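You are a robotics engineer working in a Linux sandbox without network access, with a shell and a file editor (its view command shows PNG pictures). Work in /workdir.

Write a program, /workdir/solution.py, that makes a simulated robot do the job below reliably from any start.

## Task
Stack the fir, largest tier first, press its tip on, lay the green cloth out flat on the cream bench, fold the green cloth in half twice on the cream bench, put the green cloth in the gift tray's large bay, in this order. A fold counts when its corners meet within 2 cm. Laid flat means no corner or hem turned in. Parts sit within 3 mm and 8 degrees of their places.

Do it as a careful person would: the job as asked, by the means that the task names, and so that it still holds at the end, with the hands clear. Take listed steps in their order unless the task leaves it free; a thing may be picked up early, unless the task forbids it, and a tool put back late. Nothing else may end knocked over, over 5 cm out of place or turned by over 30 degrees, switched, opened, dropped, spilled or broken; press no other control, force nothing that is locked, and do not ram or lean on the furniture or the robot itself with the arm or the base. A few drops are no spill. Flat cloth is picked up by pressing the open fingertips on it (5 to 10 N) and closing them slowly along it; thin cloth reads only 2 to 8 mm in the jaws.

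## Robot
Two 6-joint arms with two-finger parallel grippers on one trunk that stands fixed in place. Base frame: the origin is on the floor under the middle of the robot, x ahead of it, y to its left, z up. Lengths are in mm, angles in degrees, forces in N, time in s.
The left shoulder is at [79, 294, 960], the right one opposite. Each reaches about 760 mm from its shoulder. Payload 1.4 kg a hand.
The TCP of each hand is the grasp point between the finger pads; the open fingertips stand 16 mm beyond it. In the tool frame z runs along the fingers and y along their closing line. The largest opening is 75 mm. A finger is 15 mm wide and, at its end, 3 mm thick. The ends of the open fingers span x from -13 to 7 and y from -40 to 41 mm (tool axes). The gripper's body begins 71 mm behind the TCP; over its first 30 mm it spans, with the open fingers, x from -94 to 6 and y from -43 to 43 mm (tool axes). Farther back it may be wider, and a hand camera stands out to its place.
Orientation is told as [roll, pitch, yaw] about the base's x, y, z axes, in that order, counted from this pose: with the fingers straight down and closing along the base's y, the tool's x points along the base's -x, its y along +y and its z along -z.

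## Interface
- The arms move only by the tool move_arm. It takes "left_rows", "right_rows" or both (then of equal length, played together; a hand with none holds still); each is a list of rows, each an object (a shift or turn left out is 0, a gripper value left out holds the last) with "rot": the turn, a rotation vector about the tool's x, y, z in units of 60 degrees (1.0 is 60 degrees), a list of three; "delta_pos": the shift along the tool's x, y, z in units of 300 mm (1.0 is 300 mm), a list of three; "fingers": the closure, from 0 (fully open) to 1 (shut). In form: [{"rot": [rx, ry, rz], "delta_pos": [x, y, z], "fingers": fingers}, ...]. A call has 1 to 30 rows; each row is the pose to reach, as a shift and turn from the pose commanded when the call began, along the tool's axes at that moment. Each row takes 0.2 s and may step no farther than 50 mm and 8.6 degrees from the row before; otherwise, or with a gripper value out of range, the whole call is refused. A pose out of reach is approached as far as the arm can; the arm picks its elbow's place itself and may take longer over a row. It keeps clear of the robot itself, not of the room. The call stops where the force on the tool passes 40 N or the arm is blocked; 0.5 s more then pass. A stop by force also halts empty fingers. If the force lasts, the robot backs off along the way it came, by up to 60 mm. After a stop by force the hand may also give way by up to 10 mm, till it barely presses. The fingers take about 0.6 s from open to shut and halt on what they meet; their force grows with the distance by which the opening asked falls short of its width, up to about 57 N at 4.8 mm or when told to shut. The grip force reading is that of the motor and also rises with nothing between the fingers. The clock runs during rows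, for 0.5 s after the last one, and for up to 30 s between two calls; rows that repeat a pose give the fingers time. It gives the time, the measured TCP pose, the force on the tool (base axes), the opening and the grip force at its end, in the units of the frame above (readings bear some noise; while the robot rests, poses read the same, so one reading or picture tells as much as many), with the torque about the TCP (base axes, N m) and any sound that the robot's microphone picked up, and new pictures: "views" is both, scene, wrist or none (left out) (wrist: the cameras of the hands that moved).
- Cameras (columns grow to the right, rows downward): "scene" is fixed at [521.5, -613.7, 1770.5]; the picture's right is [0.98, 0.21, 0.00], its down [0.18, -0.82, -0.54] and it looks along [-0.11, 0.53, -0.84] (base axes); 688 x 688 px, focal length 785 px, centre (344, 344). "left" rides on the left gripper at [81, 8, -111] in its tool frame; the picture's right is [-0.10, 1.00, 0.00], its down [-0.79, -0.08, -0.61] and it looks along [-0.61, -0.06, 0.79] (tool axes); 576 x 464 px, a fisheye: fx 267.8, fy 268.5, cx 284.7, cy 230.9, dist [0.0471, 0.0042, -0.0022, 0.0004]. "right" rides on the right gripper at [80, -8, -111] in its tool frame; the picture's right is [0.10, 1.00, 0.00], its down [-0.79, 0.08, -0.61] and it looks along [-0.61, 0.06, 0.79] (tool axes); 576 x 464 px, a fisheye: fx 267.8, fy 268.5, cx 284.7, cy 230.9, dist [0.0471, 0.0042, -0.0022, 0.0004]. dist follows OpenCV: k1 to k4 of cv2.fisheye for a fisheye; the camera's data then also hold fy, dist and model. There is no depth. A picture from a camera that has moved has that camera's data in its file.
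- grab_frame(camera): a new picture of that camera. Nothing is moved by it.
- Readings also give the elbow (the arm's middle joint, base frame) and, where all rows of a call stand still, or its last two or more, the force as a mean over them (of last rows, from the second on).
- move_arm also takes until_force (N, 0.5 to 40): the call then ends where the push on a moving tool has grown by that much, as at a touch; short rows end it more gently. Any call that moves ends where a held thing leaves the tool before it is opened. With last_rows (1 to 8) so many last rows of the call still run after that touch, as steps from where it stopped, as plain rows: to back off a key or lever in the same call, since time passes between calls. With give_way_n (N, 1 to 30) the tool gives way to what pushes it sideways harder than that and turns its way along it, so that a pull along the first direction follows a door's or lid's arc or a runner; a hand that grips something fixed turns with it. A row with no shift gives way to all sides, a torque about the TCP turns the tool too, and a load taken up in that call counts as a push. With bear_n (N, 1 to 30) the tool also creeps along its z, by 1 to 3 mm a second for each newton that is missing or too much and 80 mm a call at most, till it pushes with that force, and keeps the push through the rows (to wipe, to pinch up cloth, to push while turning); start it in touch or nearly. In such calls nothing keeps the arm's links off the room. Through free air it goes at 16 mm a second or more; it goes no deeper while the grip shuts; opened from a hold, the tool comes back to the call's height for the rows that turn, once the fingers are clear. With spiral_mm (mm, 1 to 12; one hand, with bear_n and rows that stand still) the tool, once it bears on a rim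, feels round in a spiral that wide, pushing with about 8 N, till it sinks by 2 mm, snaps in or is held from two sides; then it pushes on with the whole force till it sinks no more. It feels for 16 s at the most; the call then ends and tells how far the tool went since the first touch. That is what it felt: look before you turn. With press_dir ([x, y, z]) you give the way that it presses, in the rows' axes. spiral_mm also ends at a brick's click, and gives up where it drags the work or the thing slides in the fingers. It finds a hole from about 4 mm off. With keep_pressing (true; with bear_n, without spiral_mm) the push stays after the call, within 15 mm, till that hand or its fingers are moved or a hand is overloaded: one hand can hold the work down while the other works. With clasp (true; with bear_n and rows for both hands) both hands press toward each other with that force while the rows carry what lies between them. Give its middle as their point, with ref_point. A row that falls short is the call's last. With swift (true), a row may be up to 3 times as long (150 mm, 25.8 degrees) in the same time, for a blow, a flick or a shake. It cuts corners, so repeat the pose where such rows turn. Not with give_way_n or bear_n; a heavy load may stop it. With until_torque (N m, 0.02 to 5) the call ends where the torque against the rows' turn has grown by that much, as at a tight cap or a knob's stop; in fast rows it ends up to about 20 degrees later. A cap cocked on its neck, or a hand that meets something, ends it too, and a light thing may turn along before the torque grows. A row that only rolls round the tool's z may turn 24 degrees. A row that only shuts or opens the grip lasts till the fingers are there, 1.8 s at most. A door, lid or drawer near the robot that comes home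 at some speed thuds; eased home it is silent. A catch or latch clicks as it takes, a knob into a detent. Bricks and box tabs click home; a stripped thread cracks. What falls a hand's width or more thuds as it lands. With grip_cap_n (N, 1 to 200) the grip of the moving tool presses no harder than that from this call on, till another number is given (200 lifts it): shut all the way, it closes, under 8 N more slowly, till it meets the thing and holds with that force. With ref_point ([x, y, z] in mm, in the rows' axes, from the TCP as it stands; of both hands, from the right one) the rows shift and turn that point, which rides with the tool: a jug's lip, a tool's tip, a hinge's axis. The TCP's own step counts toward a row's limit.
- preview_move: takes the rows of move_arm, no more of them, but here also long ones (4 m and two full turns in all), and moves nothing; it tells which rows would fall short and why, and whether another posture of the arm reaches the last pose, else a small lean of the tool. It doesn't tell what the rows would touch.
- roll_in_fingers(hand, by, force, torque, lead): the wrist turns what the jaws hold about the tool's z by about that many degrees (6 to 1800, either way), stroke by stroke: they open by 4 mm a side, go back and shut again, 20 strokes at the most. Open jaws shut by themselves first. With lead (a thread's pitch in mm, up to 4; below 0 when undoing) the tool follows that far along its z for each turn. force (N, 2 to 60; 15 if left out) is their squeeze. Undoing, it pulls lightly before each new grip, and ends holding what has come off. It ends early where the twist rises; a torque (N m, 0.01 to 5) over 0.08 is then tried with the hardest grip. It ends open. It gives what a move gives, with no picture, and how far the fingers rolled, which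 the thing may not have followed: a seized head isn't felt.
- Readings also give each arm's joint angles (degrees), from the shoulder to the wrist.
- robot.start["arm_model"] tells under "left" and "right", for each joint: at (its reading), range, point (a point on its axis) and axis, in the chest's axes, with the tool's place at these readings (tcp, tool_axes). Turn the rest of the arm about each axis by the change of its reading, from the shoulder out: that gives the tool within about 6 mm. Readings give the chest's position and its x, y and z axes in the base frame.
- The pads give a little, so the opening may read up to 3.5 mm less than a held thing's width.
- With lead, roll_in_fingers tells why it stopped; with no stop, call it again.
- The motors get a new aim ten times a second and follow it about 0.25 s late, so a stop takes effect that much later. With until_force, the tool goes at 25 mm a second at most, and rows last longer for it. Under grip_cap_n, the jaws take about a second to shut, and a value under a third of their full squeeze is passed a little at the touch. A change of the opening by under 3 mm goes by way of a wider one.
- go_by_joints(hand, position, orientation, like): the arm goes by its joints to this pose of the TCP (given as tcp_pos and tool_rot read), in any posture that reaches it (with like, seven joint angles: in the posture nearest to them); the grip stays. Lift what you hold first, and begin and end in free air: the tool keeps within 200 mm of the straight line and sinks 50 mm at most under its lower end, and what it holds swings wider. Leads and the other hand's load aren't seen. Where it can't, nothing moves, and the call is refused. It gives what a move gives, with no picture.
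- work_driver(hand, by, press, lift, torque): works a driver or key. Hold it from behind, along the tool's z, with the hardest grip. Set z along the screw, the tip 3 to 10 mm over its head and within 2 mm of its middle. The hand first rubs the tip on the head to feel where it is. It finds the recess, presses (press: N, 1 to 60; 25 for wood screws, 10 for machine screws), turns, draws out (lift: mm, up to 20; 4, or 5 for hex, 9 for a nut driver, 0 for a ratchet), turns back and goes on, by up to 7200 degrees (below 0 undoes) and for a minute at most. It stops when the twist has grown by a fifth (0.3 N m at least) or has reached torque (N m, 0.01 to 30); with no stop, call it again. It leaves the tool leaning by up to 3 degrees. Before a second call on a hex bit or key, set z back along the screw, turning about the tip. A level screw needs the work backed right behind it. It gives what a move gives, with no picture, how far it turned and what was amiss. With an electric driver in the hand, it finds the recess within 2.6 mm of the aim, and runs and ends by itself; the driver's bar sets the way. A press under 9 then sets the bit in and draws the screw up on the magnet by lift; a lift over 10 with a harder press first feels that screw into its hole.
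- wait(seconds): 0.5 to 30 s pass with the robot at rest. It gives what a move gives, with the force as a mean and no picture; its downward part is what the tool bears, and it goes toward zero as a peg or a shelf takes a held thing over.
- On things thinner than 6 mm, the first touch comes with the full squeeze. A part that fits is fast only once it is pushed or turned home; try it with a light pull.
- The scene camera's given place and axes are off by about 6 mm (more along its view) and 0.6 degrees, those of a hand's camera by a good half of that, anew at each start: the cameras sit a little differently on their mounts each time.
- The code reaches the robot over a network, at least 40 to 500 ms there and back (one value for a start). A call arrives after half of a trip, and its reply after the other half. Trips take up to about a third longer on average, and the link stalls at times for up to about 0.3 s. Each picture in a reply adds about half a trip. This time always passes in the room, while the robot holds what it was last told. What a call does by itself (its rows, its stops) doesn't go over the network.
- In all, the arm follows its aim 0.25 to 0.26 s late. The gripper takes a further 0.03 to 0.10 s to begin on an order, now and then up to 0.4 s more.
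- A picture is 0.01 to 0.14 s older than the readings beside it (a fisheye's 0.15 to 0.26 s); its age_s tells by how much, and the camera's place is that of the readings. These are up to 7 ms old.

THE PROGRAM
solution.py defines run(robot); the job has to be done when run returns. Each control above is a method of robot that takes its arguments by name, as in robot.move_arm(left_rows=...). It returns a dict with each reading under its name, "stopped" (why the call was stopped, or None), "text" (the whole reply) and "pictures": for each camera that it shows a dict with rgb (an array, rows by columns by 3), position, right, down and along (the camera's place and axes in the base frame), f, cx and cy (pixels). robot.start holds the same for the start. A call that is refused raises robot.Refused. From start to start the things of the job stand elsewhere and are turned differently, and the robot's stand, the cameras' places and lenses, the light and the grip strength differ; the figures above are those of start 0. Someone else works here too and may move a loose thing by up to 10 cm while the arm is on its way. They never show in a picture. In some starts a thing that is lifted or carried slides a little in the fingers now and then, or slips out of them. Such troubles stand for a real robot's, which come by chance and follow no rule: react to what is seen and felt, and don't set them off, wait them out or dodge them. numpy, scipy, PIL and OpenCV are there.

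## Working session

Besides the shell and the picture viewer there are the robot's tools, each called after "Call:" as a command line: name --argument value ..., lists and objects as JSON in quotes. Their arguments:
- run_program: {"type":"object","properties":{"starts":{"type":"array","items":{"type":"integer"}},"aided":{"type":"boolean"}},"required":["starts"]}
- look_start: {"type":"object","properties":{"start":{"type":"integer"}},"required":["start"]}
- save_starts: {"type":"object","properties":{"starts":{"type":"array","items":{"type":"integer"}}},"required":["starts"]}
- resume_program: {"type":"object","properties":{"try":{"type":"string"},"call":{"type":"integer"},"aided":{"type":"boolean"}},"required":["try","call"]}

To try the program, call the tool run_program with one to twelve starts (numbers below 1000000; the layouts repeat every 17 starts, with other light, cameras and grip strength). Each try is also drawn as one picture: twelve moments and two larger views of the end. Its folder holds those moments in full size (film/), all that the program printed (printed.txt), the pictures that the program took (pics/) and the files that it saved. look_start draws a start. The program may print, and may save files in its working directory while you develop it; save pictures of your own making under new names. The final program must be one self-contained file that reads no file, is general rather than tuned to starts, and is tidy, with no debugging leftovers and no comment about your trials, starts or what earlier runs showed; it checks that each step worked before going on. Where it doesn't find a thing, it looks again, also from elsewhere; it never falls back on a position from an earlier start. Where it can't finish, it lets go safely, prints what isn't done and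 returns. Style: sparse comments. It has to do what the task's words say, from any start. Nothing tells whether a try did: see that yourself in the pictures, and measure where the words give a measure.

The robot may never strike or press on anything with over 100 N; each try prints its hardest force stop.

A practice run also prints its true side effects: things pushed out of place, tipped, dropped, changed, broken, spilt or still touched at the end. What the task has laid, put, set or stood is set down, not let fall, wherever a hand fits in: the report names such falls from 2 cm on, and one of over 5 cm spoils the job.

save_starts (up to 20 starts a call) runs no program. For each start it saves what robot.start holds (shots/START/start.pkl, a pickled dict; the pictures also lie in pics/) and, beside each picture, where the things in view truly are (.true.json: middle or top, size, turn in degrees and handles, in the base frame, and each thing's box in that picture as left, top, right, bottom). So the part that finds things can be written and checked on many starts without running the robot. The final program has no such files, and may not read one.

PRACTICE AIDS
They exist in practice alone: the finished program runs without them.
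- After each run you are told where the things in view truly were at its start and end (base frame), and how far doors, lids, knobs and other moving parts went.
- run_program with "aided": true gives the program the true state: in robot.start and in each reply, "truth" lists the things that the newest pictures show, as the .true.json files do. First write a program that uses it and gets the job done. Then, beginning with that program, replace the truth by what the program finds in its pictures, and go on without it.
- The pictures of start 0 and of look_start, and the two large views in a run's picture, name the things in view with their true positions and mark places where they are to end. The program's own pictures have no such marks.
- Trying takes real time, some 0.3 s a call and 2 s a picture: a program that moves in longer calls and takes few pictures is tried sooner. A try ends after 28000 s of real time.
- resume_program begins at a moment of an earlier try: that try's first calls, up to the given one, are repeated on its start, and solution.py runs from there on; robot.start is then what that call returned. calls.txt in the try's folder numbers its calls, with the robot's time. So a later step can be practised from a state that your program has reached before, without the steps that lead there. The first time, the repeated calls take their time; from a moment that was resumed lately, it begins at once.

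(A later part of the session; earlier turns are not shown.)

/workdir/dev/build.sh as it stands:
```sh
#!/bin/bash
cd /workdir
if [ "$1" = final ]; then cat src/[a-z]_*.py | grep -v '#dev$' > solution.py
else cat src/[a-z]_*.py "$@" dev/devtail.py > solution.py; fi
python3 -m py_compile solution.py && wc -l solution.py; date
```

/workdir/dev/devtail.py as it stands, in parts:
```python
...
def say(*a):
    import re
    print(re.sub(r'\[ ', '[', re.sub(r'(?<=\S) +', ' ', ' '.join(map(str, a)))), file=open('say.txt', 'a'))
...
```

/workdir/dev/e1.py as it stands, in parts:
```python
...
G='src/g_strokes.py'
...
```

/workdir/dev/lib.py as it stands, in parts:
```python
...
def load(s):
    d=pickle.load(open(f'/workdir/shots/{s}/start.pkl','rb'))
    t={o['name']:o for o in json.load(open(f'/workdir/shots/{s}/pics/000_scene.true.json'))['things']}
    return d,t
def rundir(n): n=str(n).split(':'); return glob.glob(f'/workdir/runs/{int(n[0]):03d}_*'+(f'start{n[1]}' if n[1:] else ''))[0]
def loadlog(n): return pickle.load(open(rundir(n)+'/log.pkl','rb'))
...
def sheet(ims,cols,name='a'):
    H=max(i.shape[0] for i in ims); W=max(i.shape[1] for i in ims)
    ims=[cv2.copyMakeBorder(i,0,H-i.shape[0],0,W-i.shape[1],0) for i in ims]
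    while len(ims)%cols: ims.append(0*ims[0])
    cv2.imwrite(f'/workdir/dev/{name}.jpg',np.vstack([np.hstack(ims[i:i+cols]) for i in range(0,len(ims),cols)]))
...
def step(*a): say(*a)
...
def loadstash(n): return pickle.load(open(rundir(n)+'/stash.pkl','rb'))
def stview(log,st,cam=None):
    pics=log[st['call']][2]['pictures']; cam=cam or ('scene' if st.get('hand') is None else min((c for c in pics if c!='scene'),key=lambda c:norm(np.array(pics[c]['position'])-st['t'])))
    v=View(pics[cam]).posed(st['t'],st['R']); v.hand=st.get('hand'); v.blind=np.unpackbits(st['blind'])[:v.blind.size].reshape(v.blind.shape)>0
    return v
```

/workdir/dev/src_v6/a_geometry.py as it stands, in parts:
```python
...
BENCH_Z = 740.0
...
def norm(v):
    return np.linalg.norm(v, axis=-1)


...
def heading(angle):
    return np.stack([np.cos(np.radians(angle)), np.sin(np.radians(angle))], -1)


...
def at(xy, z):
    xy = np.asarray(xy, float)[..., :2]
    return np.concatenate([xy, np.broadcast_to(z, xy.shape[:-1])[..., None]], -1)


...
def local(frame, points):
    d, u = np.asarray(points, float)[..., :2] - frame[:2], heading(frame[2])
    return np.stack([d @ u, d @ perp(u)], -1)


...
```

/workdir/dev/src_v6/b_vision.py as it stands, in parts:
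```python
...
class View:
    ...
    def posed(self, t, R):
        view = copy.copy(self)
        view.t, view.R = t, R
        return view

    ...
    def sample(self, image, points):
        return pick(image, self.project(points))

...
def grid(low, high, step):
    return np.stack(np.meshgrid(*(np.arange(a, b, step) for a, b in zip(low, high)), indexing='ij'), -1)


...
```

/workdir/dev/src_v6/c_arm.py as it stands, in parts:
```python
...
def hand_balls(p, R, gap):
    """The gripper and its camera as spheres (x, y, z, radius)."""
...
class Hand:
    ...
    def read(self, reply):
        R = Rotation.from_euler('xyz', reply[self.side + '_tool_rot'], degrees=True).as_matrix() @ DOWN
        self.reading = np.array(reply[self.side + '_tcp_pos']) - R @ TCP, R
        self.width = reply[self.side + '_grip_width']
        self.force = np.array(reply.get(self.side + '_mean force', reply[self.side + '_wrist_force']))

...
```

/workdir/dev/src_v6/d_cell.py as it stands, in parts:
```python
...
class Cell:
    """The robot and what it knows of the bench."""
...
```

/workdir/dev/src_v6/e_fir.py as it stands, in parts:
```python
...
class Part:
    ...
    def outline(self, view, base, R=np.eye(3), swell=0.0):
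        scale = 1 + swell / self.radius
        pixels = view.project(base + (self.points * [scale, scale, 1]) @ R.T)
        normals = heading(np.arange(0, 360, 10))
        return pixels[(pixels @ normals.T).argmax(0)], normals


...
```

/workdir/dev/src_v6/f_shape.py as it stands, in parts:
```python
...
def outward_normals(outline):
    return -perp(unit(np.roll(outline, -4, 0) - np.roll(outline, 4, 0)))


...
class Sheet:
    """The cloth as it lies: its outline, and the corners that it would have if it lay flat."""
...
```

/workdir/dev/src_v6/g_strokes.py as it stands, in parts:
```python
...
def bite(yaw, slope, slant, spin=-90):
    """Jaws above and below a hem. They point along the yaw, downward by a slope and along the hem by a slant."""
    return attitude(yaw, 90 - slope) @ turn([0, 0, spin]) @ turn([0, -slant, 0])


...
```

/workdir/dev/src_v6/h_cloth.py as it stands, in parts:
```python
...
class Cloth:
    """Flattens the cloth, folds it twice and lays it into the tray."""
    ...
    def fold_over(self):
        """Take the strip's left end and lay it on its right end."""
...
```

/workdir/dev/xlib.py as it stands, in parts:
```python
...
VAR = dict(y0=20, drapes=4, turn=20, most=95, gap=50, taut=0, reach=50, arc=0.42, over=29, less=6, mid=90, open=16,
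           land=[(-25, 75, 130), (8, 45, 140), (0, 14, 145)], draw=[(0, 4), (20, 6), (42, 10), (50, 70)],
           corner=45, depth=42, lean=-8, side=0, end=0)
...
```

```bash
cd /workdir/dev; python3 rep.py 30; cat an9.py; python3 an9.py 30
```

```text
17 |b [0.65] |d S [0.66] [0.97 z13] |d S [0.93] [1.0 z3] |f w1.9/1.9 [4,7] |g [6,7] w2.2 <12> |p <12> w2.4 <9>
18 |b [0.65] |d S [0.66] [0.94] |d S [0.9] [1.0 z9] |f w1.9/1.9 [3,6] |g [4,6] w1.9 <9> |p <9> w3.2 <6>
19 |b [0.65] |d S [0.65] [0.95] |d S [0.9] [1.0 z4] |f w1.7/1.7 [5,5] |g [6,3] w2.0 <20> |p <19> <18> w1.7 <18>
20 |b [0.65] |d S [0.65] [0.94] |d S [0.92] [1.0 z4] |f w2.0/2.0 [3,9] |g [4,5] w2.2 <17> |p <17> <16> <17> w3.1 <20>
21 |b [0.65] |d S [0.66] [0.95] |d S [0.94] [1.0 z2] |f w2.0/2.0 [2,6] |g [4,3] w2.0 <11> |p <10> <9> w2.2 <9>
22 |b SLIP [0.64] |d [0.93] |d S [0.9] [1.0 z14] |f w1.9/1.9 [4,5] |g [4,5] w1.9 <9> |p <10> <13> STOP247 w3.8 <11>
23 |b SLIP [0.65] |d S sh0.15 [0.65] S sh0.23 [0.65] S sh0.28 [0.65] S [0.64] [0.95] |d S [0.91] STOP197 STOP197 STOP198 STOP198 STOP199 STOP199 STOP200 STOP200 STOP201 STOP201 STOP202 STOP202 STOP203 STOP203 STOP204 STOP204 [0.94] |d [1.0 z7] |d [1.0 z5]
24 |b SLIP
25 |b [0.65] |d S [0.65] [0.94] |d S [0.91] [1.0 z4] |f w1.8/1.8 [5,5] |g [4,6] w2.1 <7> |p <6> <5> w2.3 <6>
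27 |b [0.65] |d S [0.65] [0.94] |d S [0.93] [1.0 z3] |f w2.0/1.7 [4,7] |g [5,5] sh0.33 w2.0 <23> |p <22> <21> w1.7 <21>
30 |b [0.65] |d S [0.65] [0.95] |d S [0.93] [1.0 z3] |f w1.9/1.9 [6,7] |g [5,6] w2.1 <26> |p <25> w1.5 <25> w1.5 <24> STOP268 w1.7 <40>
32 |b [0.65] |d S sh0.33 sh0.26 [0.65] S sh0.34 sh0.28 [0.65] S sh0.37 sh0.3 [0.65] S sh0.37 sh0.29 [0.65] S sh0.37 sh0.26 [0.65] S sh0.42 sh0.28 [0.65]
from lib import *
for d in sorted(sum((glob.glob(f'/workdir/runs/{int(n):03d}_*') for n in sys.argv[1:]),[])):
    n=d.split('/')[-1].replace('_start',':'); log=loadlog(n); S=[s for s in loadstash(n) if s['step']=='g' and s['tag'] in('edge','in','down','close')][:5]
    tr=lambda k,nm:[o for o in log[k][2].get('truth') or [] if o['name']==nm]
    g=[tr(k,'gift tray') for k in range(len(log)) if tr(k,'gift tray')][0][0]; tg=np.array([*g['centre'][:2],0]); out=[]
    for s in S:
        t=tr(s['call'],'green cloth')
        if not t: out.append(s['tag']+' ?'); continue
        T=np.array(t[0]['own_corners']); P=at(place(s['tray'],local(tg,T)),T[:,2]); 
        if s['tag']=='edge': A0=P[:2,1].mean(); continue
        p=s['hand'][0] if s['tag']!='close' else p
        out.append(f"{s['tag']} AB{P[:2,1].mean()-A0:.0f} C{np.int32(np.round(P[2]-p))} D{np.int32(np.round(P[3]-p))}".replace('[ ','[').replace('  ',' '))
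    if out: print(n,' '.join(out[1:]))
030:17 in AB0 C[51 22 1] D[45 18 -5] down AB2 C[43 -30 -7] D[46 -20  8] close AB1 C[50 -33 -13] D[52 -25 -6]
030:18 in AB0 C[50 18 -3] D[44 16 -6] down AB3 C[44 -28 -4] D[42 -20 12] close AB2 C[48 -31 -13] D[48 -28 -11]
030:19 in AB0 C[49 21 1] D[46 16 -2] down AB-0 C[28 -38 -12] D[42 -20 12] close AB0 C[44 -46 -24] D[50 -38 -23]
030:20 in AB0 C[47 23 -3] D[42 16 -7] down AB0 C[39 -33 -5] D[43 -16 12] close AB-0 C[46 -37 -14] D[53 -22 -9]
030:21 in AB0 C[48 24 3] D[43 18 -1] down AB3 C[39 -30  5] D[36 -22 11] close AB2 C[43 -34 -11] D[41 -26 -11]
030:22 in AB0 C[49 12 0] D[43 8 -7] down AB5 C[47 -19  2] D[44 -10  7] close AB4 C[51 -21 -12] D[52 -14 -11]
030:25 in AB0 C[51 14 1] D[45 14 -2] down AB0 C[44 -26  0] D[42 -20 10] close AB0 C[46 -30 -12] D[47 -26 -11]
030:27 in AB0 C[46 22 3] D[39 19 0] down AB-1 C[30 -42 -7] D[37 -26 13] close AB-0 C[41 -51 -21] D[43 -40 -20]
030:30 in AB0 C[48 20 0] D[43 15 -3] down AB0 C[27 -39 -11] D[40 -20 14] close AB1 C[44 -48 -23] D[45 -41 -22]
```

```bash
cd /workdir/dev; cat an8.py; python3 an8.py 30; cat lib.py
```

```text
from lib import *
for d in sorted(sum((glob.glob(f'/workdir/runs/{int(n):03d}_*') for n in sys.argv[1:]),[])):
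    L=open(d+'/say.txt').read().split('\n'); gi=[i for i,l in enumerate(L) if l.startswith('grip')]
    if not gi: continue
    T=lambda l:np.array(eval(l[5:l.index(']]')+2]))
    try: b=T([l for l in L[:gi[0]] if l.startswith('TRUE')][-1]); a=T([l for l in L[gi[0]:] if l.startswith('TRUE')][0])
    except IndexError: continue
    o=np.argsort(b[:,1]); o=[*sorted(o[:2]),*sorted(o[2:])]; a,b=a[o],b[o]; m=a[:2,:2].mean(0); q=np.array(L[gi[0]].split('[')[1].strip(']').split()[:2],float)
    e=[l for l in L[gi[0]:] if l.startswith('  . ')]
    print(d[-11:],'inw',L[gi[0]].split()[1][:4],'q-AB',q-b[:2,:2].mean(0),'slid',m-b[:2,:2].mean(0),'C',a[2,:2]-m,'D',a[3,:2]-m,'CD before',b[2]-b[3],'zC',b[2,2], [l[6:] for l in L[gi[0]:] if l.startswith('SHEET')][0].split('] ',1)[1])
030_start17 inw 17.2 q-AB [-49.1  25.6] slid [0. 1.] C [ -1. -10.] D [ 1. -2.] CD before [ 5  5 -2] zC 725 [12, 5, 4, 2] [184. 154. 185. 156.] area 0.986
030_start18 inw 17.5 q-AB [-48.   25.5] slid [-0.5  1.5] C [ 1. -8.] D [ 1. -5.] CD before [5 3 1] zC 728 [20, 4, 1, 0] [179. 155. 195. 148.] area 0.999
030_start19 inw 19.0 q-AB [-47.4  24.1] slid [0. 0.] C [ -2. -18.] D [  4. -10.] CD before [ 2  2 -2] zC 724 [9, 3, 3, 2] [186. 152. 195. 144.] area 1.017
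030_start20 inw 19.5 q-AB [-45.9  25.1] slid [ 0.  -0.5] C [ -0.5 -13. ] D [6.5 2. ] CD before [ 0  5 -4] zC 724 [7, 6, 4, -7] [180. 151. 188. 148.] area 1.013
030_start21 inw 20.9 q-AB [-45.9  26.9] slid [0.  2.5] C [-2.5 -9. ] D [-4.5 -1. ] CD before [ 2  2 -3] zC 721 [11, 4, 0, -3] [193. 155. 165. 145.] area 1.041
030_start22 inw 15.9 q-AB [-47.4  22.9] slid [1.5 3.5] C [1.5 0.5] D [2.5 7.5] CD before [2 5 1] zC 727 [5, 5, 0, -1] [177. 154. 189. 145.] area 1.397
030_start25 inw 17.0 q-AB [-46.2  25.7] slid [0. 0.] C [-1.  -5.5] D [ 0.  -1.5] CD before [5 3 2] zC 729 [11, 5, 3, 1] [176. 150. 189. 155.] area 0.968
030_start27 inw 20.8 q-AB [-45.8  26. ] slid [-0.5  0. ] C [ -2.5 -20.5] D [-0.5 -9.5] CD before [ 4  3 -2] zC 722 [9, 6, 2, 1] [189. 145. 196. 142.] area 1.03
030_start30 inw 17.6 q-AB [-47.  22.] slid [0.5 0.5] C [ -2.  -23.5] D [ -1.  -16.5] CD before [ 3  5 -2] zC 726 [4, 3, 2, 2] [189. 153. 196. 141.] area 1.053
import glob,pickle,json,sys,time
for _f in sorted(glob.glob('/workdir/src/[a-y]_*.py')): exec(compile(open(_f).read(),_f,'exec'))
np.set_printoptions(precision=1, suppress=True, linewidth=200)
def load(s):
    d=pickle.load(open(f'/workdir/shots/{s}/start.pkl','rb'))
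    t={o['name']:o for o in json.load(open(f'/workdir/shots/{s}/pics/000_scene.true.json'))['things']}
    return d,t
def rundir(n): n=str(n).split(':'); return glob.glob(f'/workdir/runs/{int(n[0]):03d}_*'+(f'start{n[1]}' if n[1:] else ''))[0]
def loadlog(n): return pickle.load(open(rundir(n)+'/log.pkl','rb'))
def show(view,pts=(),scale=2,crop=None,gamma=1):
    im=cv2.resize((255*(view.rgb[...,::-1]/255)**gamma).astype(np.uint8),None,fx=scale,fy=scale,interpolation=cv2.INTER_CUBIC)
    for k,P in enumerate(pts):
        P=np.atleast_2d(P)
        for q in (view.project(P) if P.shape[-1]==3 else P): cv2.circle(im,tuple(np.int32((q+0.5)*scale)),1,[(0,0,255),(255,0,255),(0,255,255),(255,255,0)][k%4],-1)
    if crop is not None: x0,y0,x1,y1=[int(scale*int(c)) for c in crop]; im=im[y0:y1,x0:x1]
    return im
def sheet(ims,cols,name='a'):
    H=max(i.shape[0] for i in ims); W=max(i.shape[1] for i in ims)
    ims=[cv2.copyMakeBorder(i,0,H-i.shape[0],0,W-i.shape[1],0) for i in ims]
    while len(ims)%cols: ims.append(0*ims[0])
    cv2.imwrite(f'/workdir/dev/{name}.jpg',np.vstack([np.hstack(ims[i:i+cols]) for i in range(0,len(ims),cols)]))
def trueview(s,pic=None):
    d,t=load(s); v=View(pic or d['pictures']['scene']); b=np.array([*t['cream bench']['top'][:2],0]); g=np.array([*t['gift tray']['centre'][:2],0])
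    P,B=room_edges(b,g,local(g,v.t))
    def draw(x): w=v.moved(x,v.t); return w.project(P),w.normals(P,B)
    x,_,m=fit_edges(v.grey,v.blind,draw,np.diag(np.square([10,10,10,.5,.5,.5])),25)
    return v.moved(x,v.t)
VERB=[0]
def say(*a):
    if VERB[0]: print(*a)
def stash(*a,**k): pass
def step(*a): say(*a)
def trace(*a): pass
def loadstash(n): return pickle.load(open(rundir(n)+'/stash.pkl','rb'))
def stview(log,st,cam=None):
    pics=log[st['call']][2]['pictures']; cam=cam or ('scene' if st.get('hand') is None else min((c for c in pics if c!='scene'),key=lambda c:norm(np.array(pics[c]['position'])-st['t'])))
    v=View(pics[cam]).posed(st['t'],st['R']); v.hand=st.get('hand'); v.blind=np.unpackbits(st['blind'])[:v.blind.size].reshape(v.blind.shape)>0
    return v
```

```bash
cd /workdir/dev; cat > state.py <<'EOF'
# state.py SRC RUN:START:CALL ... -> dev/blob.py with the program's state at these calls (replayed offline)
import sys,glob,pickle,base64,zlib,numpy as np
src=sys.argv[1]; G={'__name__':'x'}
for f in sorted(glob.glob(src+'/[a-z]_*.py')): exec(compile(open(f).read(),f,'exec'),G)
exec(open(glob.glob(src+'/xlib.py')[0] if glob.glob(src+'/xlib.py') else '/workdir/dev/xlib.py').read(),G)
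for n in 'say stash step trace'.split(): G[n]=lambda *a,**k:None
G['seen']=lambda *a,**k:None
class Stop(BaseException): pass
class Fake:
    class Refused(Exception): pass
    def __init__(s,log,n): s.log,s.n,s.k,s.start,s.truth=log,n,0,log[0][2],{}
    def __getattr__(s,name):
        def call(**kw):
            if s.k>=s.n: raise Stop
            if name=='go_by_joints' and s.log[s.k+1][0]!=name: raise s.Refused
            s.k+=1; assert s.log[s.k][0]==name,(s.k,name,s.log[s.k][0])
            r=s.log[s.k][2]; return {**r,'pictures':dict(r['pictures'])}
        return call
try: B={}; exec(open('/workdir/dev/blob.py').read().split('\ndef ')[0],B); out=B['STATES']
except FileNotFoundError: out={}
for a in sys.argv[2:]:
    r,st,n=map(int,a.split(':')); log=pickle.load(open(f'/workdir/runs/{r:03d}_start{st}/log.pkl','rb'))
    try: G['run'](Fake(log,n))
    except Stop as e:
        tb=e.__traceback__; L={}
        while tb: L[tb.tb_frame.f_code.co_name]=dict(tb.tb_frame.f_locals); tb=tb.tb_next
    cell,cloth=L['run']['cell'],L['run']['cloth']
    plain=lambda d:{k:v for k,v in d.items() if isinstance(v,(int,float,np.ndarray,np.number,tuple,str)) and k not in('hands',)}
    S=dict(name=a,cell=plain(cell.__dict__),cam=(cell.camera.t,cell.camera.R),hands=[h.__dict__ for h in cell.hands],cloth=plain(cloth.__dict__),sheet=cloth.sheet and cloth.sheet.__dict__,L={k:plain(v) for k,v in L.items() if k not in('<module>','call','drive','follow')})
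    out[a]=S; print(a,list(L),{k:list(v) for k,v in S['L'].items()})
open('/workdir/dev/blob.py','w').write(f'''import pickle,base64,zlib
STATES=pickle.loads(zlib.decompress(base64.b64decode({base64.b64encode(zlib.compress(pickle.dumps(out)))!r})))
def restore(robot):
    cell = Cell(robot); cloth = Cloth(cell)
    S = min(STATES.values(), key=lambda S: sum(norm(h['reading'][0] - g.reading[0]) for h, g in zip(S['hands'], cell.hands)))
    cell.__dict__.update(S['cell']); cell.camera = cell.camera.posed(*S['cam']); cloth.__dict__.update(S['cloth']); cell.reply = {{'pictures': {{}}}}
    for h, g in zip(S['hands'], cell.hands): g.__dict__.update(h)
    if S['sheet']: cloth.sheet = Sheet.__new__(Sheet); cloth.sheet.__dict__.update(S['sheet'])
    say('RESTORED', S['name'])
    return cell, cloth, S['L']
''')
EOF
cp xlib.py src_v6/; time python3 state.py src_v6 30:30:216 30:19:221 30:27:217; ls -la blob.py; grep -n -A16 '^grip' ../runs/030_start30/say.txt | cut -c1-170; grep -n -B6 '^grip' ../runs/030_start30/say.txt | cut -c1-170
```

```text
30:30:216 ['<module>', 'run', 'fold_over', 'take_end', 'nip', 'clamp', 'wrist', 'picture', 'call'] {'run': [], 'fold_over': [], 'take_end': ['overhang', '_', 'frame', 'length', 'corners', 'spot', 'grip', 'short', 'finger'], 'nip': ['p', 'R'], 'clamp': ['tip', 'R'], 'wrist': ['tag'], 'picture': ['camera']}
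30:19:221 ['<module>', 'run', 'fold_over', 'take_end', 'nip', 'clamp', 'wrist', 'picture', 'call'] {'run': [], 'fold_over': [], 'take_end': ['overhang', '_', 'frame', 'length', 'corners', 'spot', 'grip', 'short', 'finger'], 'nip': ['p', 'R'], 'clamp': ['tip', 'R'], 'wrist': ['tag'], 'picture': ['camera']}
30:27:217 ['<module>', 'run', 'fold_over', 'take_end', 'nip', 'clamp', 'wrist', 'picture', 'call'] {'run': [], 'fold_over': [], 'take_end': ['overhang', '_', 'frame', 'length', 'corners', 'spot', 'grip', 'short', 'finger'], 'nip': ['p', 'R'], 'clamp': ['tip', 'R'], 'wrist': ['tag'], 'picture': ['camera']}
-rw-r--r-- 1 agent agent 0 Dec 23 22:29 blob.py
399:grip 17.66659925844874 -50.0 [442.5 116. 741. ]
400-  . 218 l t 448.4 n 50 [442.2 222.6 855.8] e [-0.3 0.3 0.9] F [-1.8 0.4 -0.7] w 2.1 
401-  . 219 l t 453.1 n 50 [443.6 119.3 763.8] e [1.5 3.2 8.8] F [0.2 0.1 4.4] w 2.1 
402-  . 221 l t 456.8 n 13 [442.7 66.6 823.2] e [-0. 0.6 -1.9] F [0.7 0.4 -1.4] w 16.0 
403-  . 222 l t 460.5 n 14 [449. 181.5 861.8] e [0. -0. -0.] F [-0.8 0.3 0.1] w 74.5 
404-   glance left 96 / 103 twist [-2.9 -8.3 -0. 1.6 -3.3 3.1] x [2.5 -1.3 -1.7 0. -0.5 -0.1] sd [4.2 3.7 3.6] [1.2 1.3 0.5]
405-SHEET [420.3 170. 87.9] [4, 3, 2, 2] [189. 153. 196. 141.] area 1.053
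406-TRUE [[488, 92, 741], [492, 97, 741], [488, 71, 741], [489, 78, 742]] 0.28 764.0
407-inspect 0.17455621301775148
408-STEP p
409-nose [423.8 266.3 -92.1] 563.5395373147855 5.348107232291231
410-swing [420.3 170. -92.1] [479.7 113. -0.9] [70.1 -42.2] 11 ['left']
411-  . 223 r t 464.0 n 9 [254.7 -391.4 983.8] e [-0.1 -0.6 -1.2] F [1.3 -1.2 0.3] w 16.0 
412-  . 224 l t 466.1 n 7 [374.5 103.2 779.5] e [-1. 1.6 -1.4] F [2.2 -1.3 -1.1] w 0.0 
413-   glance left 82 / 102 twist [-2.5 -10.2 -0. 0.7 -3.6 3.3] x [1.1 0.9 -1.2 0.1 -0.2 -0.2] sd [3.6 3.1 2.6] [1.5 2. 1.1]
414-   shows 227 0.91
415-  . 225 l t 468.1 n 5 [374.6 101.7 748.3] e [-0.9 0.2 0.3] F [-1. 0.9 0.9] w 0.0 
393-   glance left 45 / 52 twist [-12.4 -7.6 -3.1 0.4 2.3 -0.3] x [-1.4 -1. -1.1 -0.2 0.6 0. ] sd [5.2 5.7 6.1] [4. 2.3 2.5]
394-   shows 18 1.0
395-  . 213 l t 434.6 n 11 [440.4 447.4 735.5] e [1. -0.3 -0.7] F [-0.2 1.9 -2. ] w 60.5 
396-  . 214 l t 437.2 n 9 [441.8 445.7 769.3] e [0.2 0.1 -0.8] F [-0.5 -0.5 0.5] w 60.5 
397-  . 216 l t 441.3 n 15 [441.8 454.2 748. ] e [0.3 -1.5 5.2] F [-0.8 -2.3 3. ] w 2.1 
398-PINCH [2.1]
399:grip 17.66659925844874 -50.0 [442.5 116. 741. ]Traceback (most recent call last):
  File "/workdir/dev/state.py", line 32, in <module>
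    STATES=pickle.loads(zlib.decompress(base64.b64decode({base64.b64encode(zlib.compress(pickle.dumps(out)))!r})))
                                                                                         ~~~~~~~~~~~~^^^^^
_pickle.PicklingError: Can't pickle <class 'x.Flap'>: import of module 'x' failed

real	1m8.179s
user	1m19.981s
sys	0m1.678s
```

```bash
cd /workdir/dev; rm blob.py; sed -i "s/sheet=cloth.sheet and cloth.sheet.__dict__/sheet=cloth.sheet and {k:v for k,v in cloth.sheet.__dict__.items() if k!='flaps'}/" state.py; (python3 state.py src_v6 30:30:216 30:19:221 30:27:217 >/dev/null; ls -la blob.py); for s in 17 18 19 20 21 22 25 27 30; do echo $s $(grep '^edge' ../runs/030_start$s/say.txt | tail -1 | sed 's/.*]),//') $(grep -A2 '^grip' ../runs/030_start$s/say.txt | tail -1| cut -c20-170); done; python3 -c "
from lib import *
for sl in (38,45,52):
  for a in (130,140,145,150):
    R=bite(-90,a,sl); b=hand_balls(np.zeros(3),R,2); z=b[:,2]-b[:,3]; k=z.argmin(); print(sl,a,z.min().round(1),k,(b[k,:3]@R).round(), R[:,2].round(2), np.sort(z)[:6].round())
"
```

```text
-rw-r--r-- 1 agent agent 927233 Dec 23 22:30 blob.py
17 26, 45) 49 [438.7 175. 753.5] e [-1.3 -1.6 -1.5] F [-1. 1.2 1.5] w 2.2
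18 20, 45) 50 [439.7 71.3 754.5] e [0.2 -0.7 -0.4] F [-0.8 2. 1.5] w 2.2
19 20, 45) 50 [446. 92.6 765.2] e [1.5 3.6 10.2] F [-0.1 0.6 4.4] w 2.0
20 20, 45) 50 [440. 28.6 755.1] e [-0.5 -1. 0.1] F [-0.6 1.3 1.2] w 2.2
21 20, 45) 47 [441.8 87.4 755. ] e [0.1 0. 0. ] F [-0.4 0.1 1. ] w 2.2
22 20, 45) 50 [440.8 21.1 755.4] e [-0.8 2.1 0.5] F [-0.9 1.8 2.5] w 1.9
25 20, 45) 53 [438.4 120.6 754.5] e [-0.4 -0.7 -0.5] F [-0.9 1.1 1.9] w 2.0
27 26, 45) 47 [447. 178.3 762.1] e [1.8 3.7 7.2] F [-0.3 0.9 4.6] w 2.0
30 20, 45) 50 [443.6 119.3 763.8] e [1.5 3.2 8.8] F [0.2 0.1 4.4] w 2.1
38 130 -4.1 13 [ 3. -3. -2.] [ 0.6  0.5 -0.6] [-4. -1. -0.  2.  3.  7.]
38 140 -4.5 13 [ 3. -3. -2.] [ 0.6  0.6 -0.5] [-4. -2.  0.  0.  2.  4.]
38 145 -4.6 13 [ 3. -3. -2.] [ 0.6  0.7 -0.5] [-5. -2. -1.  0.  2.  3.]
38 150 -4.7 13 [ 3. -3. -2.] [ 0.6  0.7 -0.4] [-5. -3. -1.  0.  1.  2.]
45 130 -4.5 13 [ 3. -3. -2.] [ 0.7  0.5 -0.5] [-4. -1. -1.  1.  3.  3.]
45 140 -4.8 13 [ 3. -3. -2.] [ 0.7  0.5 -0.5] [-5. -2. -2. -1. -0.  3.]
45 145 -4.9 13 [ 3. -3. -2.] [ 0.7  0.6 -0.4] [-5. -4. -2. -1.  0.  1.]
45 150 -6.7 36 [  93.   -0. -142.] [ 0.7  0.6 -0.3] [-7. -5. -3. -2. -1. -1.]
52 130 -13.2 36 [  93.   -0. -142.] [ 0.8  0.4 -0.5] [-13.  -5.  -1.  -1.  -0.   3.]
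52 140 -14.9 36 [  93.   -0. -142.] [ 0.8  0.5 -0.4] [-15.  -5.  -2.  -2.  -0.   1.]
52 145 -15.9 36 [  93.    0. -142.] [ 0.8  0.5 -0.3] [-16.  -5.  -2.  -2.  -1.  -0.]
52 150 -16.9 36 [  93.   -0. -142.] [ 0.8  0.5 -0.3] [-17.  -6.  -5.  -3.  -3.  -2.]
```

```bash
cd /workdir/dev; python3 -c "
from lib import *
for s in (17,18,19,20,21,22,25,27,30):
    L=open(rundir(f'30:{s}')+'/say.txt').read().split('\n'); i=[k for k,l in enumerate(L) if l.startswith('grip')][0]; c=int(L[i+2].split()[1]); log=loadlog(f'30:{s}')
    print(s,c,log[c][2]['left_ft_torque'],log[c][2].get('left_mean force'),log[c][2]['left_joint angles'],log[c-1][2]['left_ft_torque'])
"; python3 film.py 300 3 30:19 30:27 30:30 30:18 30:21 30:25 -t g.down
```

```text
17 230 [-0.04, 0.01, -0.01] [-0.96, 1.16, 1.49] [40.5, 49.7, 0.0, 118.9, -18.7, 150.2, -7.5] [-0.03, 0.04, -0.03]
18 219 [-0.04, 0.03, 0.01] [-0.79, 2.03, 1.5] [51.7, 57.7, 0.0, 93.8, 12.8, 154.7, 10.8] [-0.06, 0.01, -0.03]
19 224 [0.05, -0.03, 0.0] [-0.15, 0.61, 4.38] [51.8, 56.9, 0.0, 94.8, 10.9, 159.2, 12.0] [0.0, 0.04, 0.02]
20 237 [-0.09, 0.0, 0.04] [-0.63, 1.3, 1.25] [54.7, 64.6, 0.0, 78.4, 23.7, 156.6, 13.9] [-0.03, 0.05, 0.0]
21 218 [-0.01, 0.04, 0.0] [-0.4, 0.08, 0.96] [49.9, 57.5, 0.0, 96.6, 4.6, 155.8, -2.8] [-0.1, 0.04, 0.0]
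22 217 [-0.03, 0.05, 0.03] [-0.89, 1.8, 2.47] [55.4, 70.1, 0.0, 65.8, 42.3, 157.2, 23.7] [-0.1, -0.02, -0.03]
25 202 [-0.05, 0.05, -0.01] [-0.91, 1.14, 1.92] [49.3, 50.9, 0.0, 111.2, -10.3, 155.0, 0.8] [-0.06, 0.02, -0.02]
27 220 [-0.06, -0.01, -0.03] [-0.32, 0.87, 4.63] [40.8, 49.8, 0.0, 119.6, -25.2, 155.3, -13.0] [-0.07, 0.06, -0.02]
30 219 [-0.01, -0.01, -0.02] [0.16, 0.11, 4.36] [46.3, 53.8, 0.0, 105.7, -4.0, 155.0, -5.3] [-0.07, 0.01, -0.02]
```

View /workdir/dev/a.jpg

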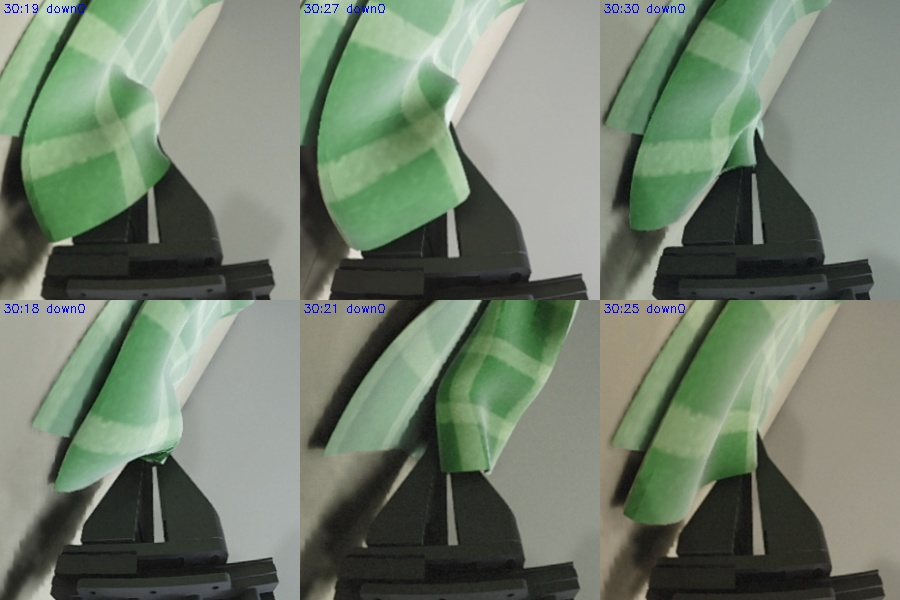

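```bash
cd /workdir
cat > dev/x13.py <<'EOF'
def experiment(robot):
    cell, cloth, L = restore(robot); T = L['take_end']; step('g')
    VAR.update(less=10, land=[(-27, 75, 130), (-5, 45, 140), (0, 14, 145)])
    cloth.take_end = lambda: (*T['grip'], local(T['frame'], T['grip'][0]) - local(T['frame'], T['spot']) - [0, VAR['reach']])
    cloth.fold_over()
EOF
dev/build.sh dev/xlib.py dev/blob.py dev/x13.py
```

```text
2090 solution.py
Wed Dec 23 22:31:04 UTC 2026
```

Call:
resume_program --try "030_start30" --call 216 --aided true

```text
start 30: the program ran to its end; ended at 460 s after 6 calls; force stops 0; side effects: none; picture: runs/031_start30/film.png
truly, at the start (base frame, mm): largest fir tier middle [333.0, -121.0, 748.0], turned -88.0 degrees; large fir tier middle [541.0, -78.0, 748.0], turned 85.0 degrees; middle fir tier middle [263.0, -8.0, 748.0], turned -1.0 degrees; small fir tier middle [352.0, -41.0, 748.0], turned 48.0 degrees; smallest fir tier middle [480.0, 8.0, 748.0], turned 116.0 degrees; fir tip middle [393.0, -120.0, 755.0], turned 9.0 degrees; green cloth middle [378.0, 235.0, 742.0], its own corners [[210.0, 365.0, 741.0], [454.0, 210.0, 742.0], [566.0, 125.0, 741.0], [426.0, 264.0, 741.0]], 65% lying open; cream bench top [457.0, 5.0, 740.0], turned -90.0 degrees; gift tray's large bay top [432.0, -290.0, 745.0], turned -90.0 degrees; fir tree foot middle [267.0, -240.0, 809.0], turned -90.0 degrees; gift tray middle [382.0, -290.0, 755.0], turned -90.0 degrees
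truly, at the end (base frame, mm): largest fir tier middle [269.0, -240.0, 787.0], turned -161.0 degrees; large fir tier middle [269.0, -240.0, 804.0], turned 17.0 degrees; middle fir tier middle [268.0, -240.0, 821.0], turned -42.0 degrees; small fir tier middle [268.0, -239.0, 838.0], turned 11.0 degrees; smallest fir tier middle [269.0, -240.0, 855.0], turned 34.0 degrees; fir tip middle [268.0, -240.0, 881.0], turned -13.0 degrees; green cloth middle [424.0, 190.0, 744.0], its own corners [[489.0, 99.0, 741.0], [493.0, 103.0, 741.0], [489.0, 93.0, 743.0], [492.0, 102.0, 746.0]], 27% lying open; cream bench top [457.0, 5.0, 740.0], turned -90.0 degrees; gift tray's large bay top [432.0, -290.0, 745.0], turned -90.0 degrees; fir tree foot middle [268.0, -240.0, 809.0], turned -90.0 degrees; gift tray middle [382.0, -290.0, 755.0], turned -90.0 degrees
```

```bash
cd /workdir/dev; cut -c1-150 ../runs/031_start30/say.txt; python3 film.py 330 4 30:30 31:30 -t g.down,g.close
```

```text
RESTORED 30:30:216
STEP g
grip 17.66659925844874 -50.0 [442.8 120. 741. ]
  . 1 l t 448.4 n 48 [442.6 217.2 850.9] e [-0.2 0. 1.1] F [-1.7 0.8 1. ] w 2.1 
  . 2 l t 452.7 n 48 [443.1 119.4 754.4] e [0.2 -0.6 -0.6] F [-0.7 1.1 1.1] w 2.1 
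  . 4 l t 456.4 n 13 [443.6 70. 824. ] e [0.6 -0. -1.1] F [0.4 0.9 0.1] w 16.0 
  . 5 l t 460.0 n 14 [448.5 182.1 862.8] e [-0.5 0.6 1. ] F [-2.7 0.6 -0.2] w 75.0 
   glance left 94 / 103 twist [-2.9 -8.3 -0. 1.6 -3.3 3.1] x [2.6 -0.9 -1.3 0. -0.5 0. ] sd [4.2 3.7 3.6] [1.3 1.3 0.5]
SHEET [420.2 182. 86.7] [6, 4, 2, 1] [186. 156. 184. 140.] area 1.01
TRUE [[487, 92, 741], [491, 96, 741], [487, 86, 743], [490, 95, 746]] 0.27 765.0
inspect 0.15454545454545454
cpu 0.587029592
```

View /workdir/dev/a.jpg

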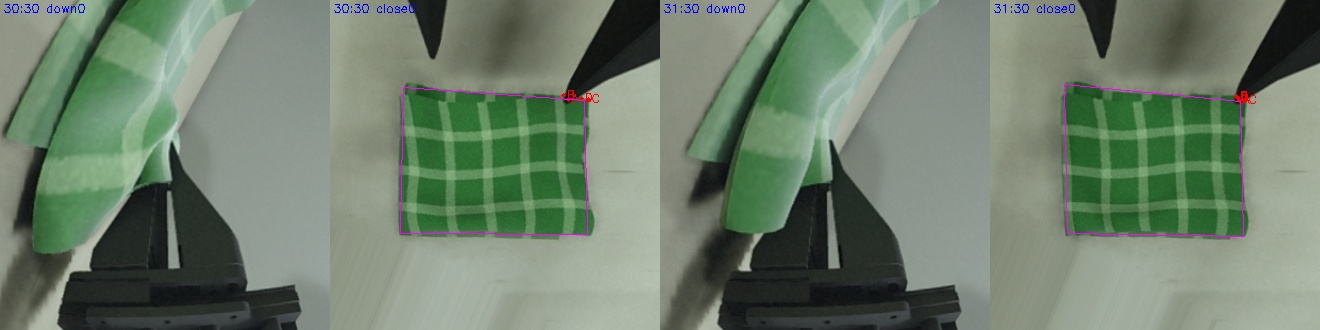

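```bash
cd /workdir/dev; for s in 22 30; do grep -B7 -A4 'stopped in row' ../runs/030_start$s/say.txt | tail -12 | cut -c1-250; echo; done; for s in 17 18 19 20 21 25 27; do  grep -A14 '^nose' ../runs/030_start$s/say.txt | grep -B3 PINCH | head -3 | cut -c1-150; done; python3 -c "
from lib import *
print(loadlog('30:22')[247][2]['text'][:700])"
```

```text
TRUE [[325, 49, 741], [322, 48, 741], [320, 46, 743], [319, 38, 744]] 0.28 775.0
nose [393.8 -133.7 90.8] 257.33056121947146 35.44245543911724
  . 244 r t 533.6 n 19 [393.3 -146. 800.5] e [-0.7 -1.6 -2. ] F [-0. -0.2 0.6] w 44.8 
   glance right 35 / 38 twist [0.9 -0.4 -2.8 -0.2 -2.2 2.6] x [-0. 0.7 0. 0.1 -0.1 0.1] sd [4.6 3.2 4.1] [3.2 1. 1.8]
   shows 118 1.0
  . 245 r t 535.6 n 5 [392.2 -145.2 768.6] e [-1.8 -0.8 -0.8] F [0. -0.2 1.1] w 44.8 
  . 246 r t 537.3 n 5 [393.4 -144.9 761.6] e [-2.1 1. 2.9] F [-2.2 -1.7 4.7] w 44.8 
  . 247 r t 539.3 n 11 [396.4 -126.4 762.4] e [0. 0. 0.] F [0.1 0. -0.2] w 44.8 stopped in row 7 (right hand): the force on the tool passed its limit at 40 N (the readings are from after the stop); the commanded pose is now the measured one {'stops s
  . 249 r t 542.7 n 12 [393.1 -114.2 746.8] e [-0.5 1.5 1.8] F [-0.1 0.9 2.5] w 3.8 {'stops so far': '1, the hardest at 40 N'}
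PINCH [3.8]
  . 251 r t 549.9 n 42 [441. -381.7 785.1] e [-1. -0.1 -0.1] F [-2.1 1.2 -0.1] w 3.4 {'stops so far': '1, the hardest at 40 N'}
  . 252 r t 553.0 n 42 [441.6 -467.3 760.9] e [-0.7 3.6 1.9] F [-1. 1.2 0.9] w 3.8 {'stops so far': '1, the hardest at 40 N'}

TRUE [[334, 253, 741], [330, 248, 741], [334, 272, 741], [328, 260, 745]] 0.28 764.0
nose [376.3 67.3 81.9] 364.7145037936052 53.592017130996474
  . 265 r t 556.9 n 18 [375.8 57. 804.3] e [1. 0.3 1.8] F [-0.4 -0.1 0.4] w 44.9 
   glance right 28 / 30 twist [1.2 -8. -5. -0.6 2.2 -1.3] x [0. -0.1 -0.2 -0. 0. -0. ] sd [3.9 2.2 1.6] [3.4 2.1 0.9]
   shows 110 1.0
  . 266 r t 558.9 n 5 [373.4 56.5 770. ] e [-1.4 -0.1 0.5] F [-0. -0.5 1.1] w 44.9 
  . 267 r t 560.6 n 5 [373.5 56.6 761.9] e [-1.1 2.2 4.4] F [-2.7 -3.5 5. ] w 44.9 
  . 268 r t 562.6 n 14 [380.9 76.9 763.3] e [0. 0. 0.] F [-0.1 0.4 0.4] w 44.9 stopped in row 7 (right hand): the force on the tool passed its limit at 40 N (the readings are from after the stop); the commanded pose is now the measured one {'stops so
  . 270 r t 566.3 n 13 [382.5 102.4 749.3] e [1.3 1.4 4.3] F [0.2 0.2 2.2] w 1.7 {'stops so far': '1, the hardest at 40 N'}
PINCH [1.7]
  . 272 r t 573.5 n 48 [442. -209.1 791.4] e [-1. -0. -0.6] F [-3.4 0.4 0.7] w 1.7 {'stops so far': '1, the hardest at 40 N'}
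  . 273 r t 577.8 n 48 [442.1 -371.9 762. ] e [-1.5 5.1 3. ] F [-0.6 1.9 3. ] w 1.7 {'stops so far': '1, the hardest at 40 N'}

  . 257 r t 485.0 n 5 [445.6 -4.8 761.8] e [-1.6 0.2 3.6] F [-2.1 -1.8 3.6] w 44.9 
  . 258 r t 487.7 n 11 [450.2 36.2 762.2] e [0.2 -0.5 0.7] F [-1.2 -1.6 2.3] w 44.9 
  . 260 r t 490.8 n 12 [449.8 28.5 747.8] e [0.5 3.2 2.9] F [-1.4 -0.6 3.5] w 2.4 
  . 247 r t 549.8 n 3 [395.7 -100.3 762.2] e [-0.4 0.4 2.7] F [-1.2 -2.4 3.5] w 44.8 
  . 248 r t 552.8 n 11 [397.8 -61.2 762.6] e [1.4 -1.2 0.4] F [-0.8 -1.1 2.3] w 44.8 
  . 250 r t 556.3 n 12 [397. -71. 747.5] e [0.9 0.3 1.8] F [-1. 0.5 2.2] w 3.2 
  . 258 r t 598.3 n 5 [521.4 -52.7 761.3] e [-0.2 1.3 3.3] F [-3.1 -0.6 2.5] w 44.8 
  . 259 r t 601.4 n 11 [519.8 -11.6 762.1] e [0.3 0.3 0.7] F [-1.9 -1.1 1.4] w 44.8 
  . 261 r t 605.1 n 12 [520.9 -21.3 748.7] e [1. 1.8 3.8] F [-0.9 0.2 1.7] w 1.7 
  . 272 r t 552.4 n 5 [534.1 -90.5 761.9] e [-1.9 1.1 4.1] F [-4.6 -1.2 3.7] w 44.8 
  . 273 r t 555.3 n 11 [533.7 -49.7 762.9] e [-0.3 0.5 1.4] F [1.2 -0.7 0.7] w 44.8 
  . 275 r t 558.7 n 12 [534.6 -60.5 747.8] e [0.3 0.9 2.8] F [-1.5 0.4 2.3] w 3.1 
  . 247 r t 576.7 n 5 [387.8 -88.2 761.5] e [-2.1 0.5 2.9] F [-2.2 -1.6 3.8] w 44.9 
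  . 248 r t 579.7 n 11 [390.5 -47.8 762.3] e [0.4 -0.6 0.8] F [-1.6 -1.8 3.3] w 44.9 
  . 250 r t 583.6 n 12 [389.9 -56.3 748.8] e [0.2 2.1 3.7] F [-0.7 0.2 2.9] w 2.2 
  . 229 r t 527.9 n 3 [385.9 53.9 762.6] e [0.2 1.5 4. ] F [-0.9 -3. 3.2] w 44.7 
  . 230 r t 530.9 n 11 [388. 94.2 763.4] e [0.5 0.1 1.3] F [-1.1 -1.5 1.9] w 44.9 
  . 232 r t 534.8 n 12 [388.2 85. 750. ] e [0.8 2.1 4.4] F [-0.9 0.1 2. ] w 2.3 
  . 248 r t 500.4 n 5 [385.7 89.9 761. ] e [0.2 0.1 3.4] F [-1.6 -3.1 3.9] w 44.5 
  . 249 r t 503.2 n 11 [388.3 130.6 762.1] e [1. 0.1 0.6] F [-1.5 -1.7 2.5] w 44.9 
  . 251 r t 506.4 n 12 [388.8 120.7 748.3] e [1.9 1.4 3.3] F [-0.4 0.1 2.3] w 1.7 
time_s: 539.3
left_tcp_pos: [361.4, 302.5, 998.6]
left_tool_rot: [0.0, -6.3, 0.0]
left_wrist_force: [0.6, -0.7, 0.1]
left_ft_torque: [-0.02, 0.02, -0.02]
left_grip_width: 0.0
left_gripper_force: 46.1
left_joint angles: [-0.4, 10.4, 0.0, 88.2, 75.1, 90.0, -0.4]
left_elbow: [127.9, 300.0, 1220.1]
right_tcp_pos: [392.1, -139.5, 774.1]
right_tool_rot: [60.3, -4.2, -12.6]
right_wrist_force: [0.1, 0.0, -0.2]
right_ft_torque: [-0.04, -0.01, -0.02]
right_grip_width: 44.8
right_gripper_force: 0.2
right_joint angles: [1.9, 42.6, 0.0, 126.5, -16.2, 33.8, 26.8]
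right_elbow: [257.9, -293.0, 1153.9]
right joints allow a turn about the tool's z of: [90.0, -150.0]
chest position: [-0.0, 0.1, 960.0]
chest ax
```

```bash
cd /workdir/dev; for s in 17 18 19 20 21 22 25 27 30; do echo $s; grep '^TRUE' ../runs/030_start$s/say.txt | tail -2; done; python3 film.py 260 5 30:19 30:27 30:30 30:20 30:22 -t p.look1,p.look2,p.look4
```

```text
17
TRUE [[391, 197, 741], [387, 192, 741], [388, 204, 741], [386, 196, 747]] 0.27 765.0
TRUE [[417, -140, 746], [415, -144, 746], [414, -141, 747], [412, -148, 749]] 0.27 768.0
18
TRUE [[332, 90, 741], [330, 88, 741], [327, 97, 742], [327, 92, 743]] 0.27 763.0
TRUE [[364, -250, 746], [362, -252, 746], [361, -251, 747], [361, -255, 748]] 0.26 766.0
19
TRUE [[449, 137, 741], [445, 133, 741], [445, 151, 741], [439, 143, 743]] 0.3 764.0
TRUE [[453, -224, 746], [451, -227, 746], [456, -220, 748], [452, -238, 749]] 0.27 769.0
20
TRUE [[466, 102, 741], [463, 98, 741], [462, 112, 741], [455, 96, 746]] 0.28 769.0
TRUE [[460, -294, 746], [458, -297, 746], [453, -291, 747], [447, -309, 749]] 0.28 769.0
21
TRUE [[322, 106, 741], [319, 103, 741], [320, 112, 743], [321, 103, 744]] 0.27 779.0
TRUE [[364, -236, 746], [361, -238, 746], [361, -237, 748], [359, -244, 749]] 0.27 771.0
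22
TRUE [[325, 49, 741], [322, 48, 741], [320, 46, 743], [319, 38, 744]] 0.28 775.0
TRUE [[376, -308, 746], [373, -308, 746], [373, -311, 749], [371, -318, 749]] 0.27 769.0
25
TRUE [[320, 242, 741], [316, 241, 741], [317, 246, 742], [317, 243, 743]] 0.27 765.0
TRUE [[367, -197, 746], [364, -198, 746], [366, -198, 747], [366, -203, 748]] 0.27 767.0
27
TRUE [[323, 279, 741], [319, 276, 741], [318, 297, 741], [317, 285, 744]] 0.28 766.0
TRUE [[352, -146, 746], [349, -150, 746], [351, -144, 748], [350, -165, 750]] 0.26 773.0
30
TRUE [[334, 253, 741], [330, 248, 741], [334, 272, 741], [328, 260, 745]] 0.28 764.0
TRUE [[341, -202, 746], [338, -208, 747], [339, -187, 756], [335, -227, 749]] 0.27 789.0Traceback (most recent call last):
  File "/workdir/dev/film.py", line 27, in <module>
    sheet(ims,int(a[1]))
    ~~~~~^^^^^^^^^^^^^^^
  File "/workdir/dev/lib.py", line 18, in sheet
    H=max(i.shape[0] for i in ims); W=max(i.shape[1] for i in ims)
ValueError: max() iterable argument is empty
```

View /workdir/dev/a.jpg

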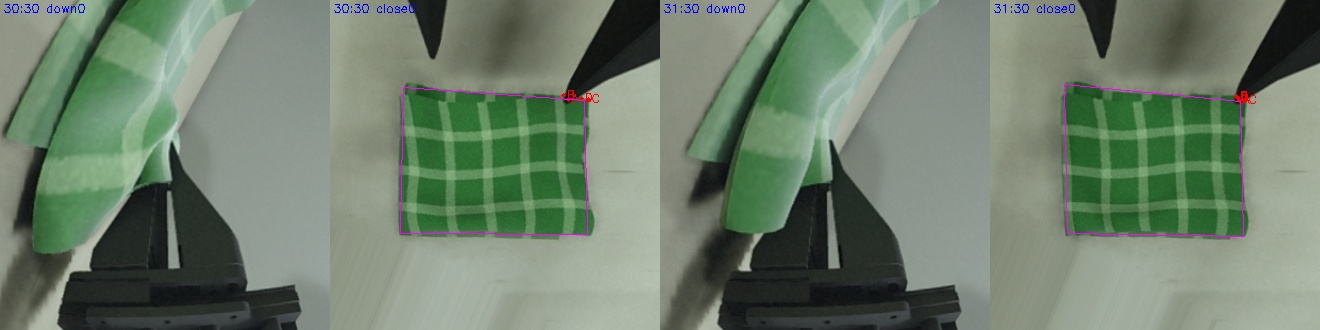

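```bash
cd /workdir/dev
cat > an10.py <<'EOF'
from lib import *
def offset_in(outline, view, m):
    o, n = outline[::6], outward_normals(outline)[::6]
    shifts = grid([-120, -120], [121, 121], 8).reshape(-1, 2)
    ins, out = (at(o + k * n + shifts[:, None], BENCH_Z + 2) for k in (-m, m))
    sign = np.float32(np.where(view.blind | view.gripper, 0, np.where(view.green > 0.05, 1, -1)))
    fit = (view.sample(sign, ins) - view.sample(sign, out) > 1.5).sum(1)
    return shifts, fit
from collections import defaultdict
res=defaultdict(list)
for d in sorted(glob.glob('/workdir/runs/030_*')):
    n=d.split('/')[-1].replace('_start',':'); log=loadlog(n)
    for st in loadstash(n):
        if st['tag']!='hover': continue
        v=stview(log,st); v.gripper=np.unpackbits(st['gripper'])[:v.blind.size].reshape(v.blind.shape)>0
        s,f=offset_in(st['outline'],v,10)
        near=f[norm(s)<18].max()/max(f.max(),1)
        moved=[f[norm(s-45*heading(a))<18].max()/max(f.max(),1) for a in range(0,360,30)]
        res[st['step']].append((norm(s[(f-1e-3*norm(s)).argmax()]),near,f.max(),max(moved),np.median(moved)))
np.set_printoptions(precision=2)
for k,r in res.items(): print(k,len(r)); print(np.percentile(r,[0,5,50,95,100],axis=0).T)
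EOF
python3 an10.py
```

```text
d 97
[[ 0.    0.    8.   11.31 16.  ]
 [ 1.    1.    1.    1.    1.  ]
 [21.   27.8  36.   57.   67.  ]
 [ 0.36  0.39  0.55  0.79  0.94]
 [ 0.18  0.23  0.33  0.47  0.52]]
f 18
[[ 0.    0.    8.    8.5  11.31]
 [ 1.    1.    1.    1.    1.  ]
 [32.   32.   40.5  48.   48.  ]
 [ 0.46  0.47  0.53  0.63  0.64]
 [ 0.32  0.33  0.35  0.38  0.38]]
g 9
[[ 0.    0.    0.    8.    8.  ]
 [ 1.    1.    1.    1.    1.  ]
 [58.   58.   60.   63.6  64.  ]
 [ 0.68  0.68  0.69  0.7   0.71]
 [ 0.23  0.24  0.28  0.33  0.34]]
p 31
[[ 0.    0.    8.   13.66 16.  ]
 [ 1.    1.    1.    1.    1.  ]
 [28.   29.   37.   44.   44.  ]
 [ 0.43  0.45  0.53  0.68  0.71]
 [ 0.23  0.28  0.34  0.44  0.45]]
```

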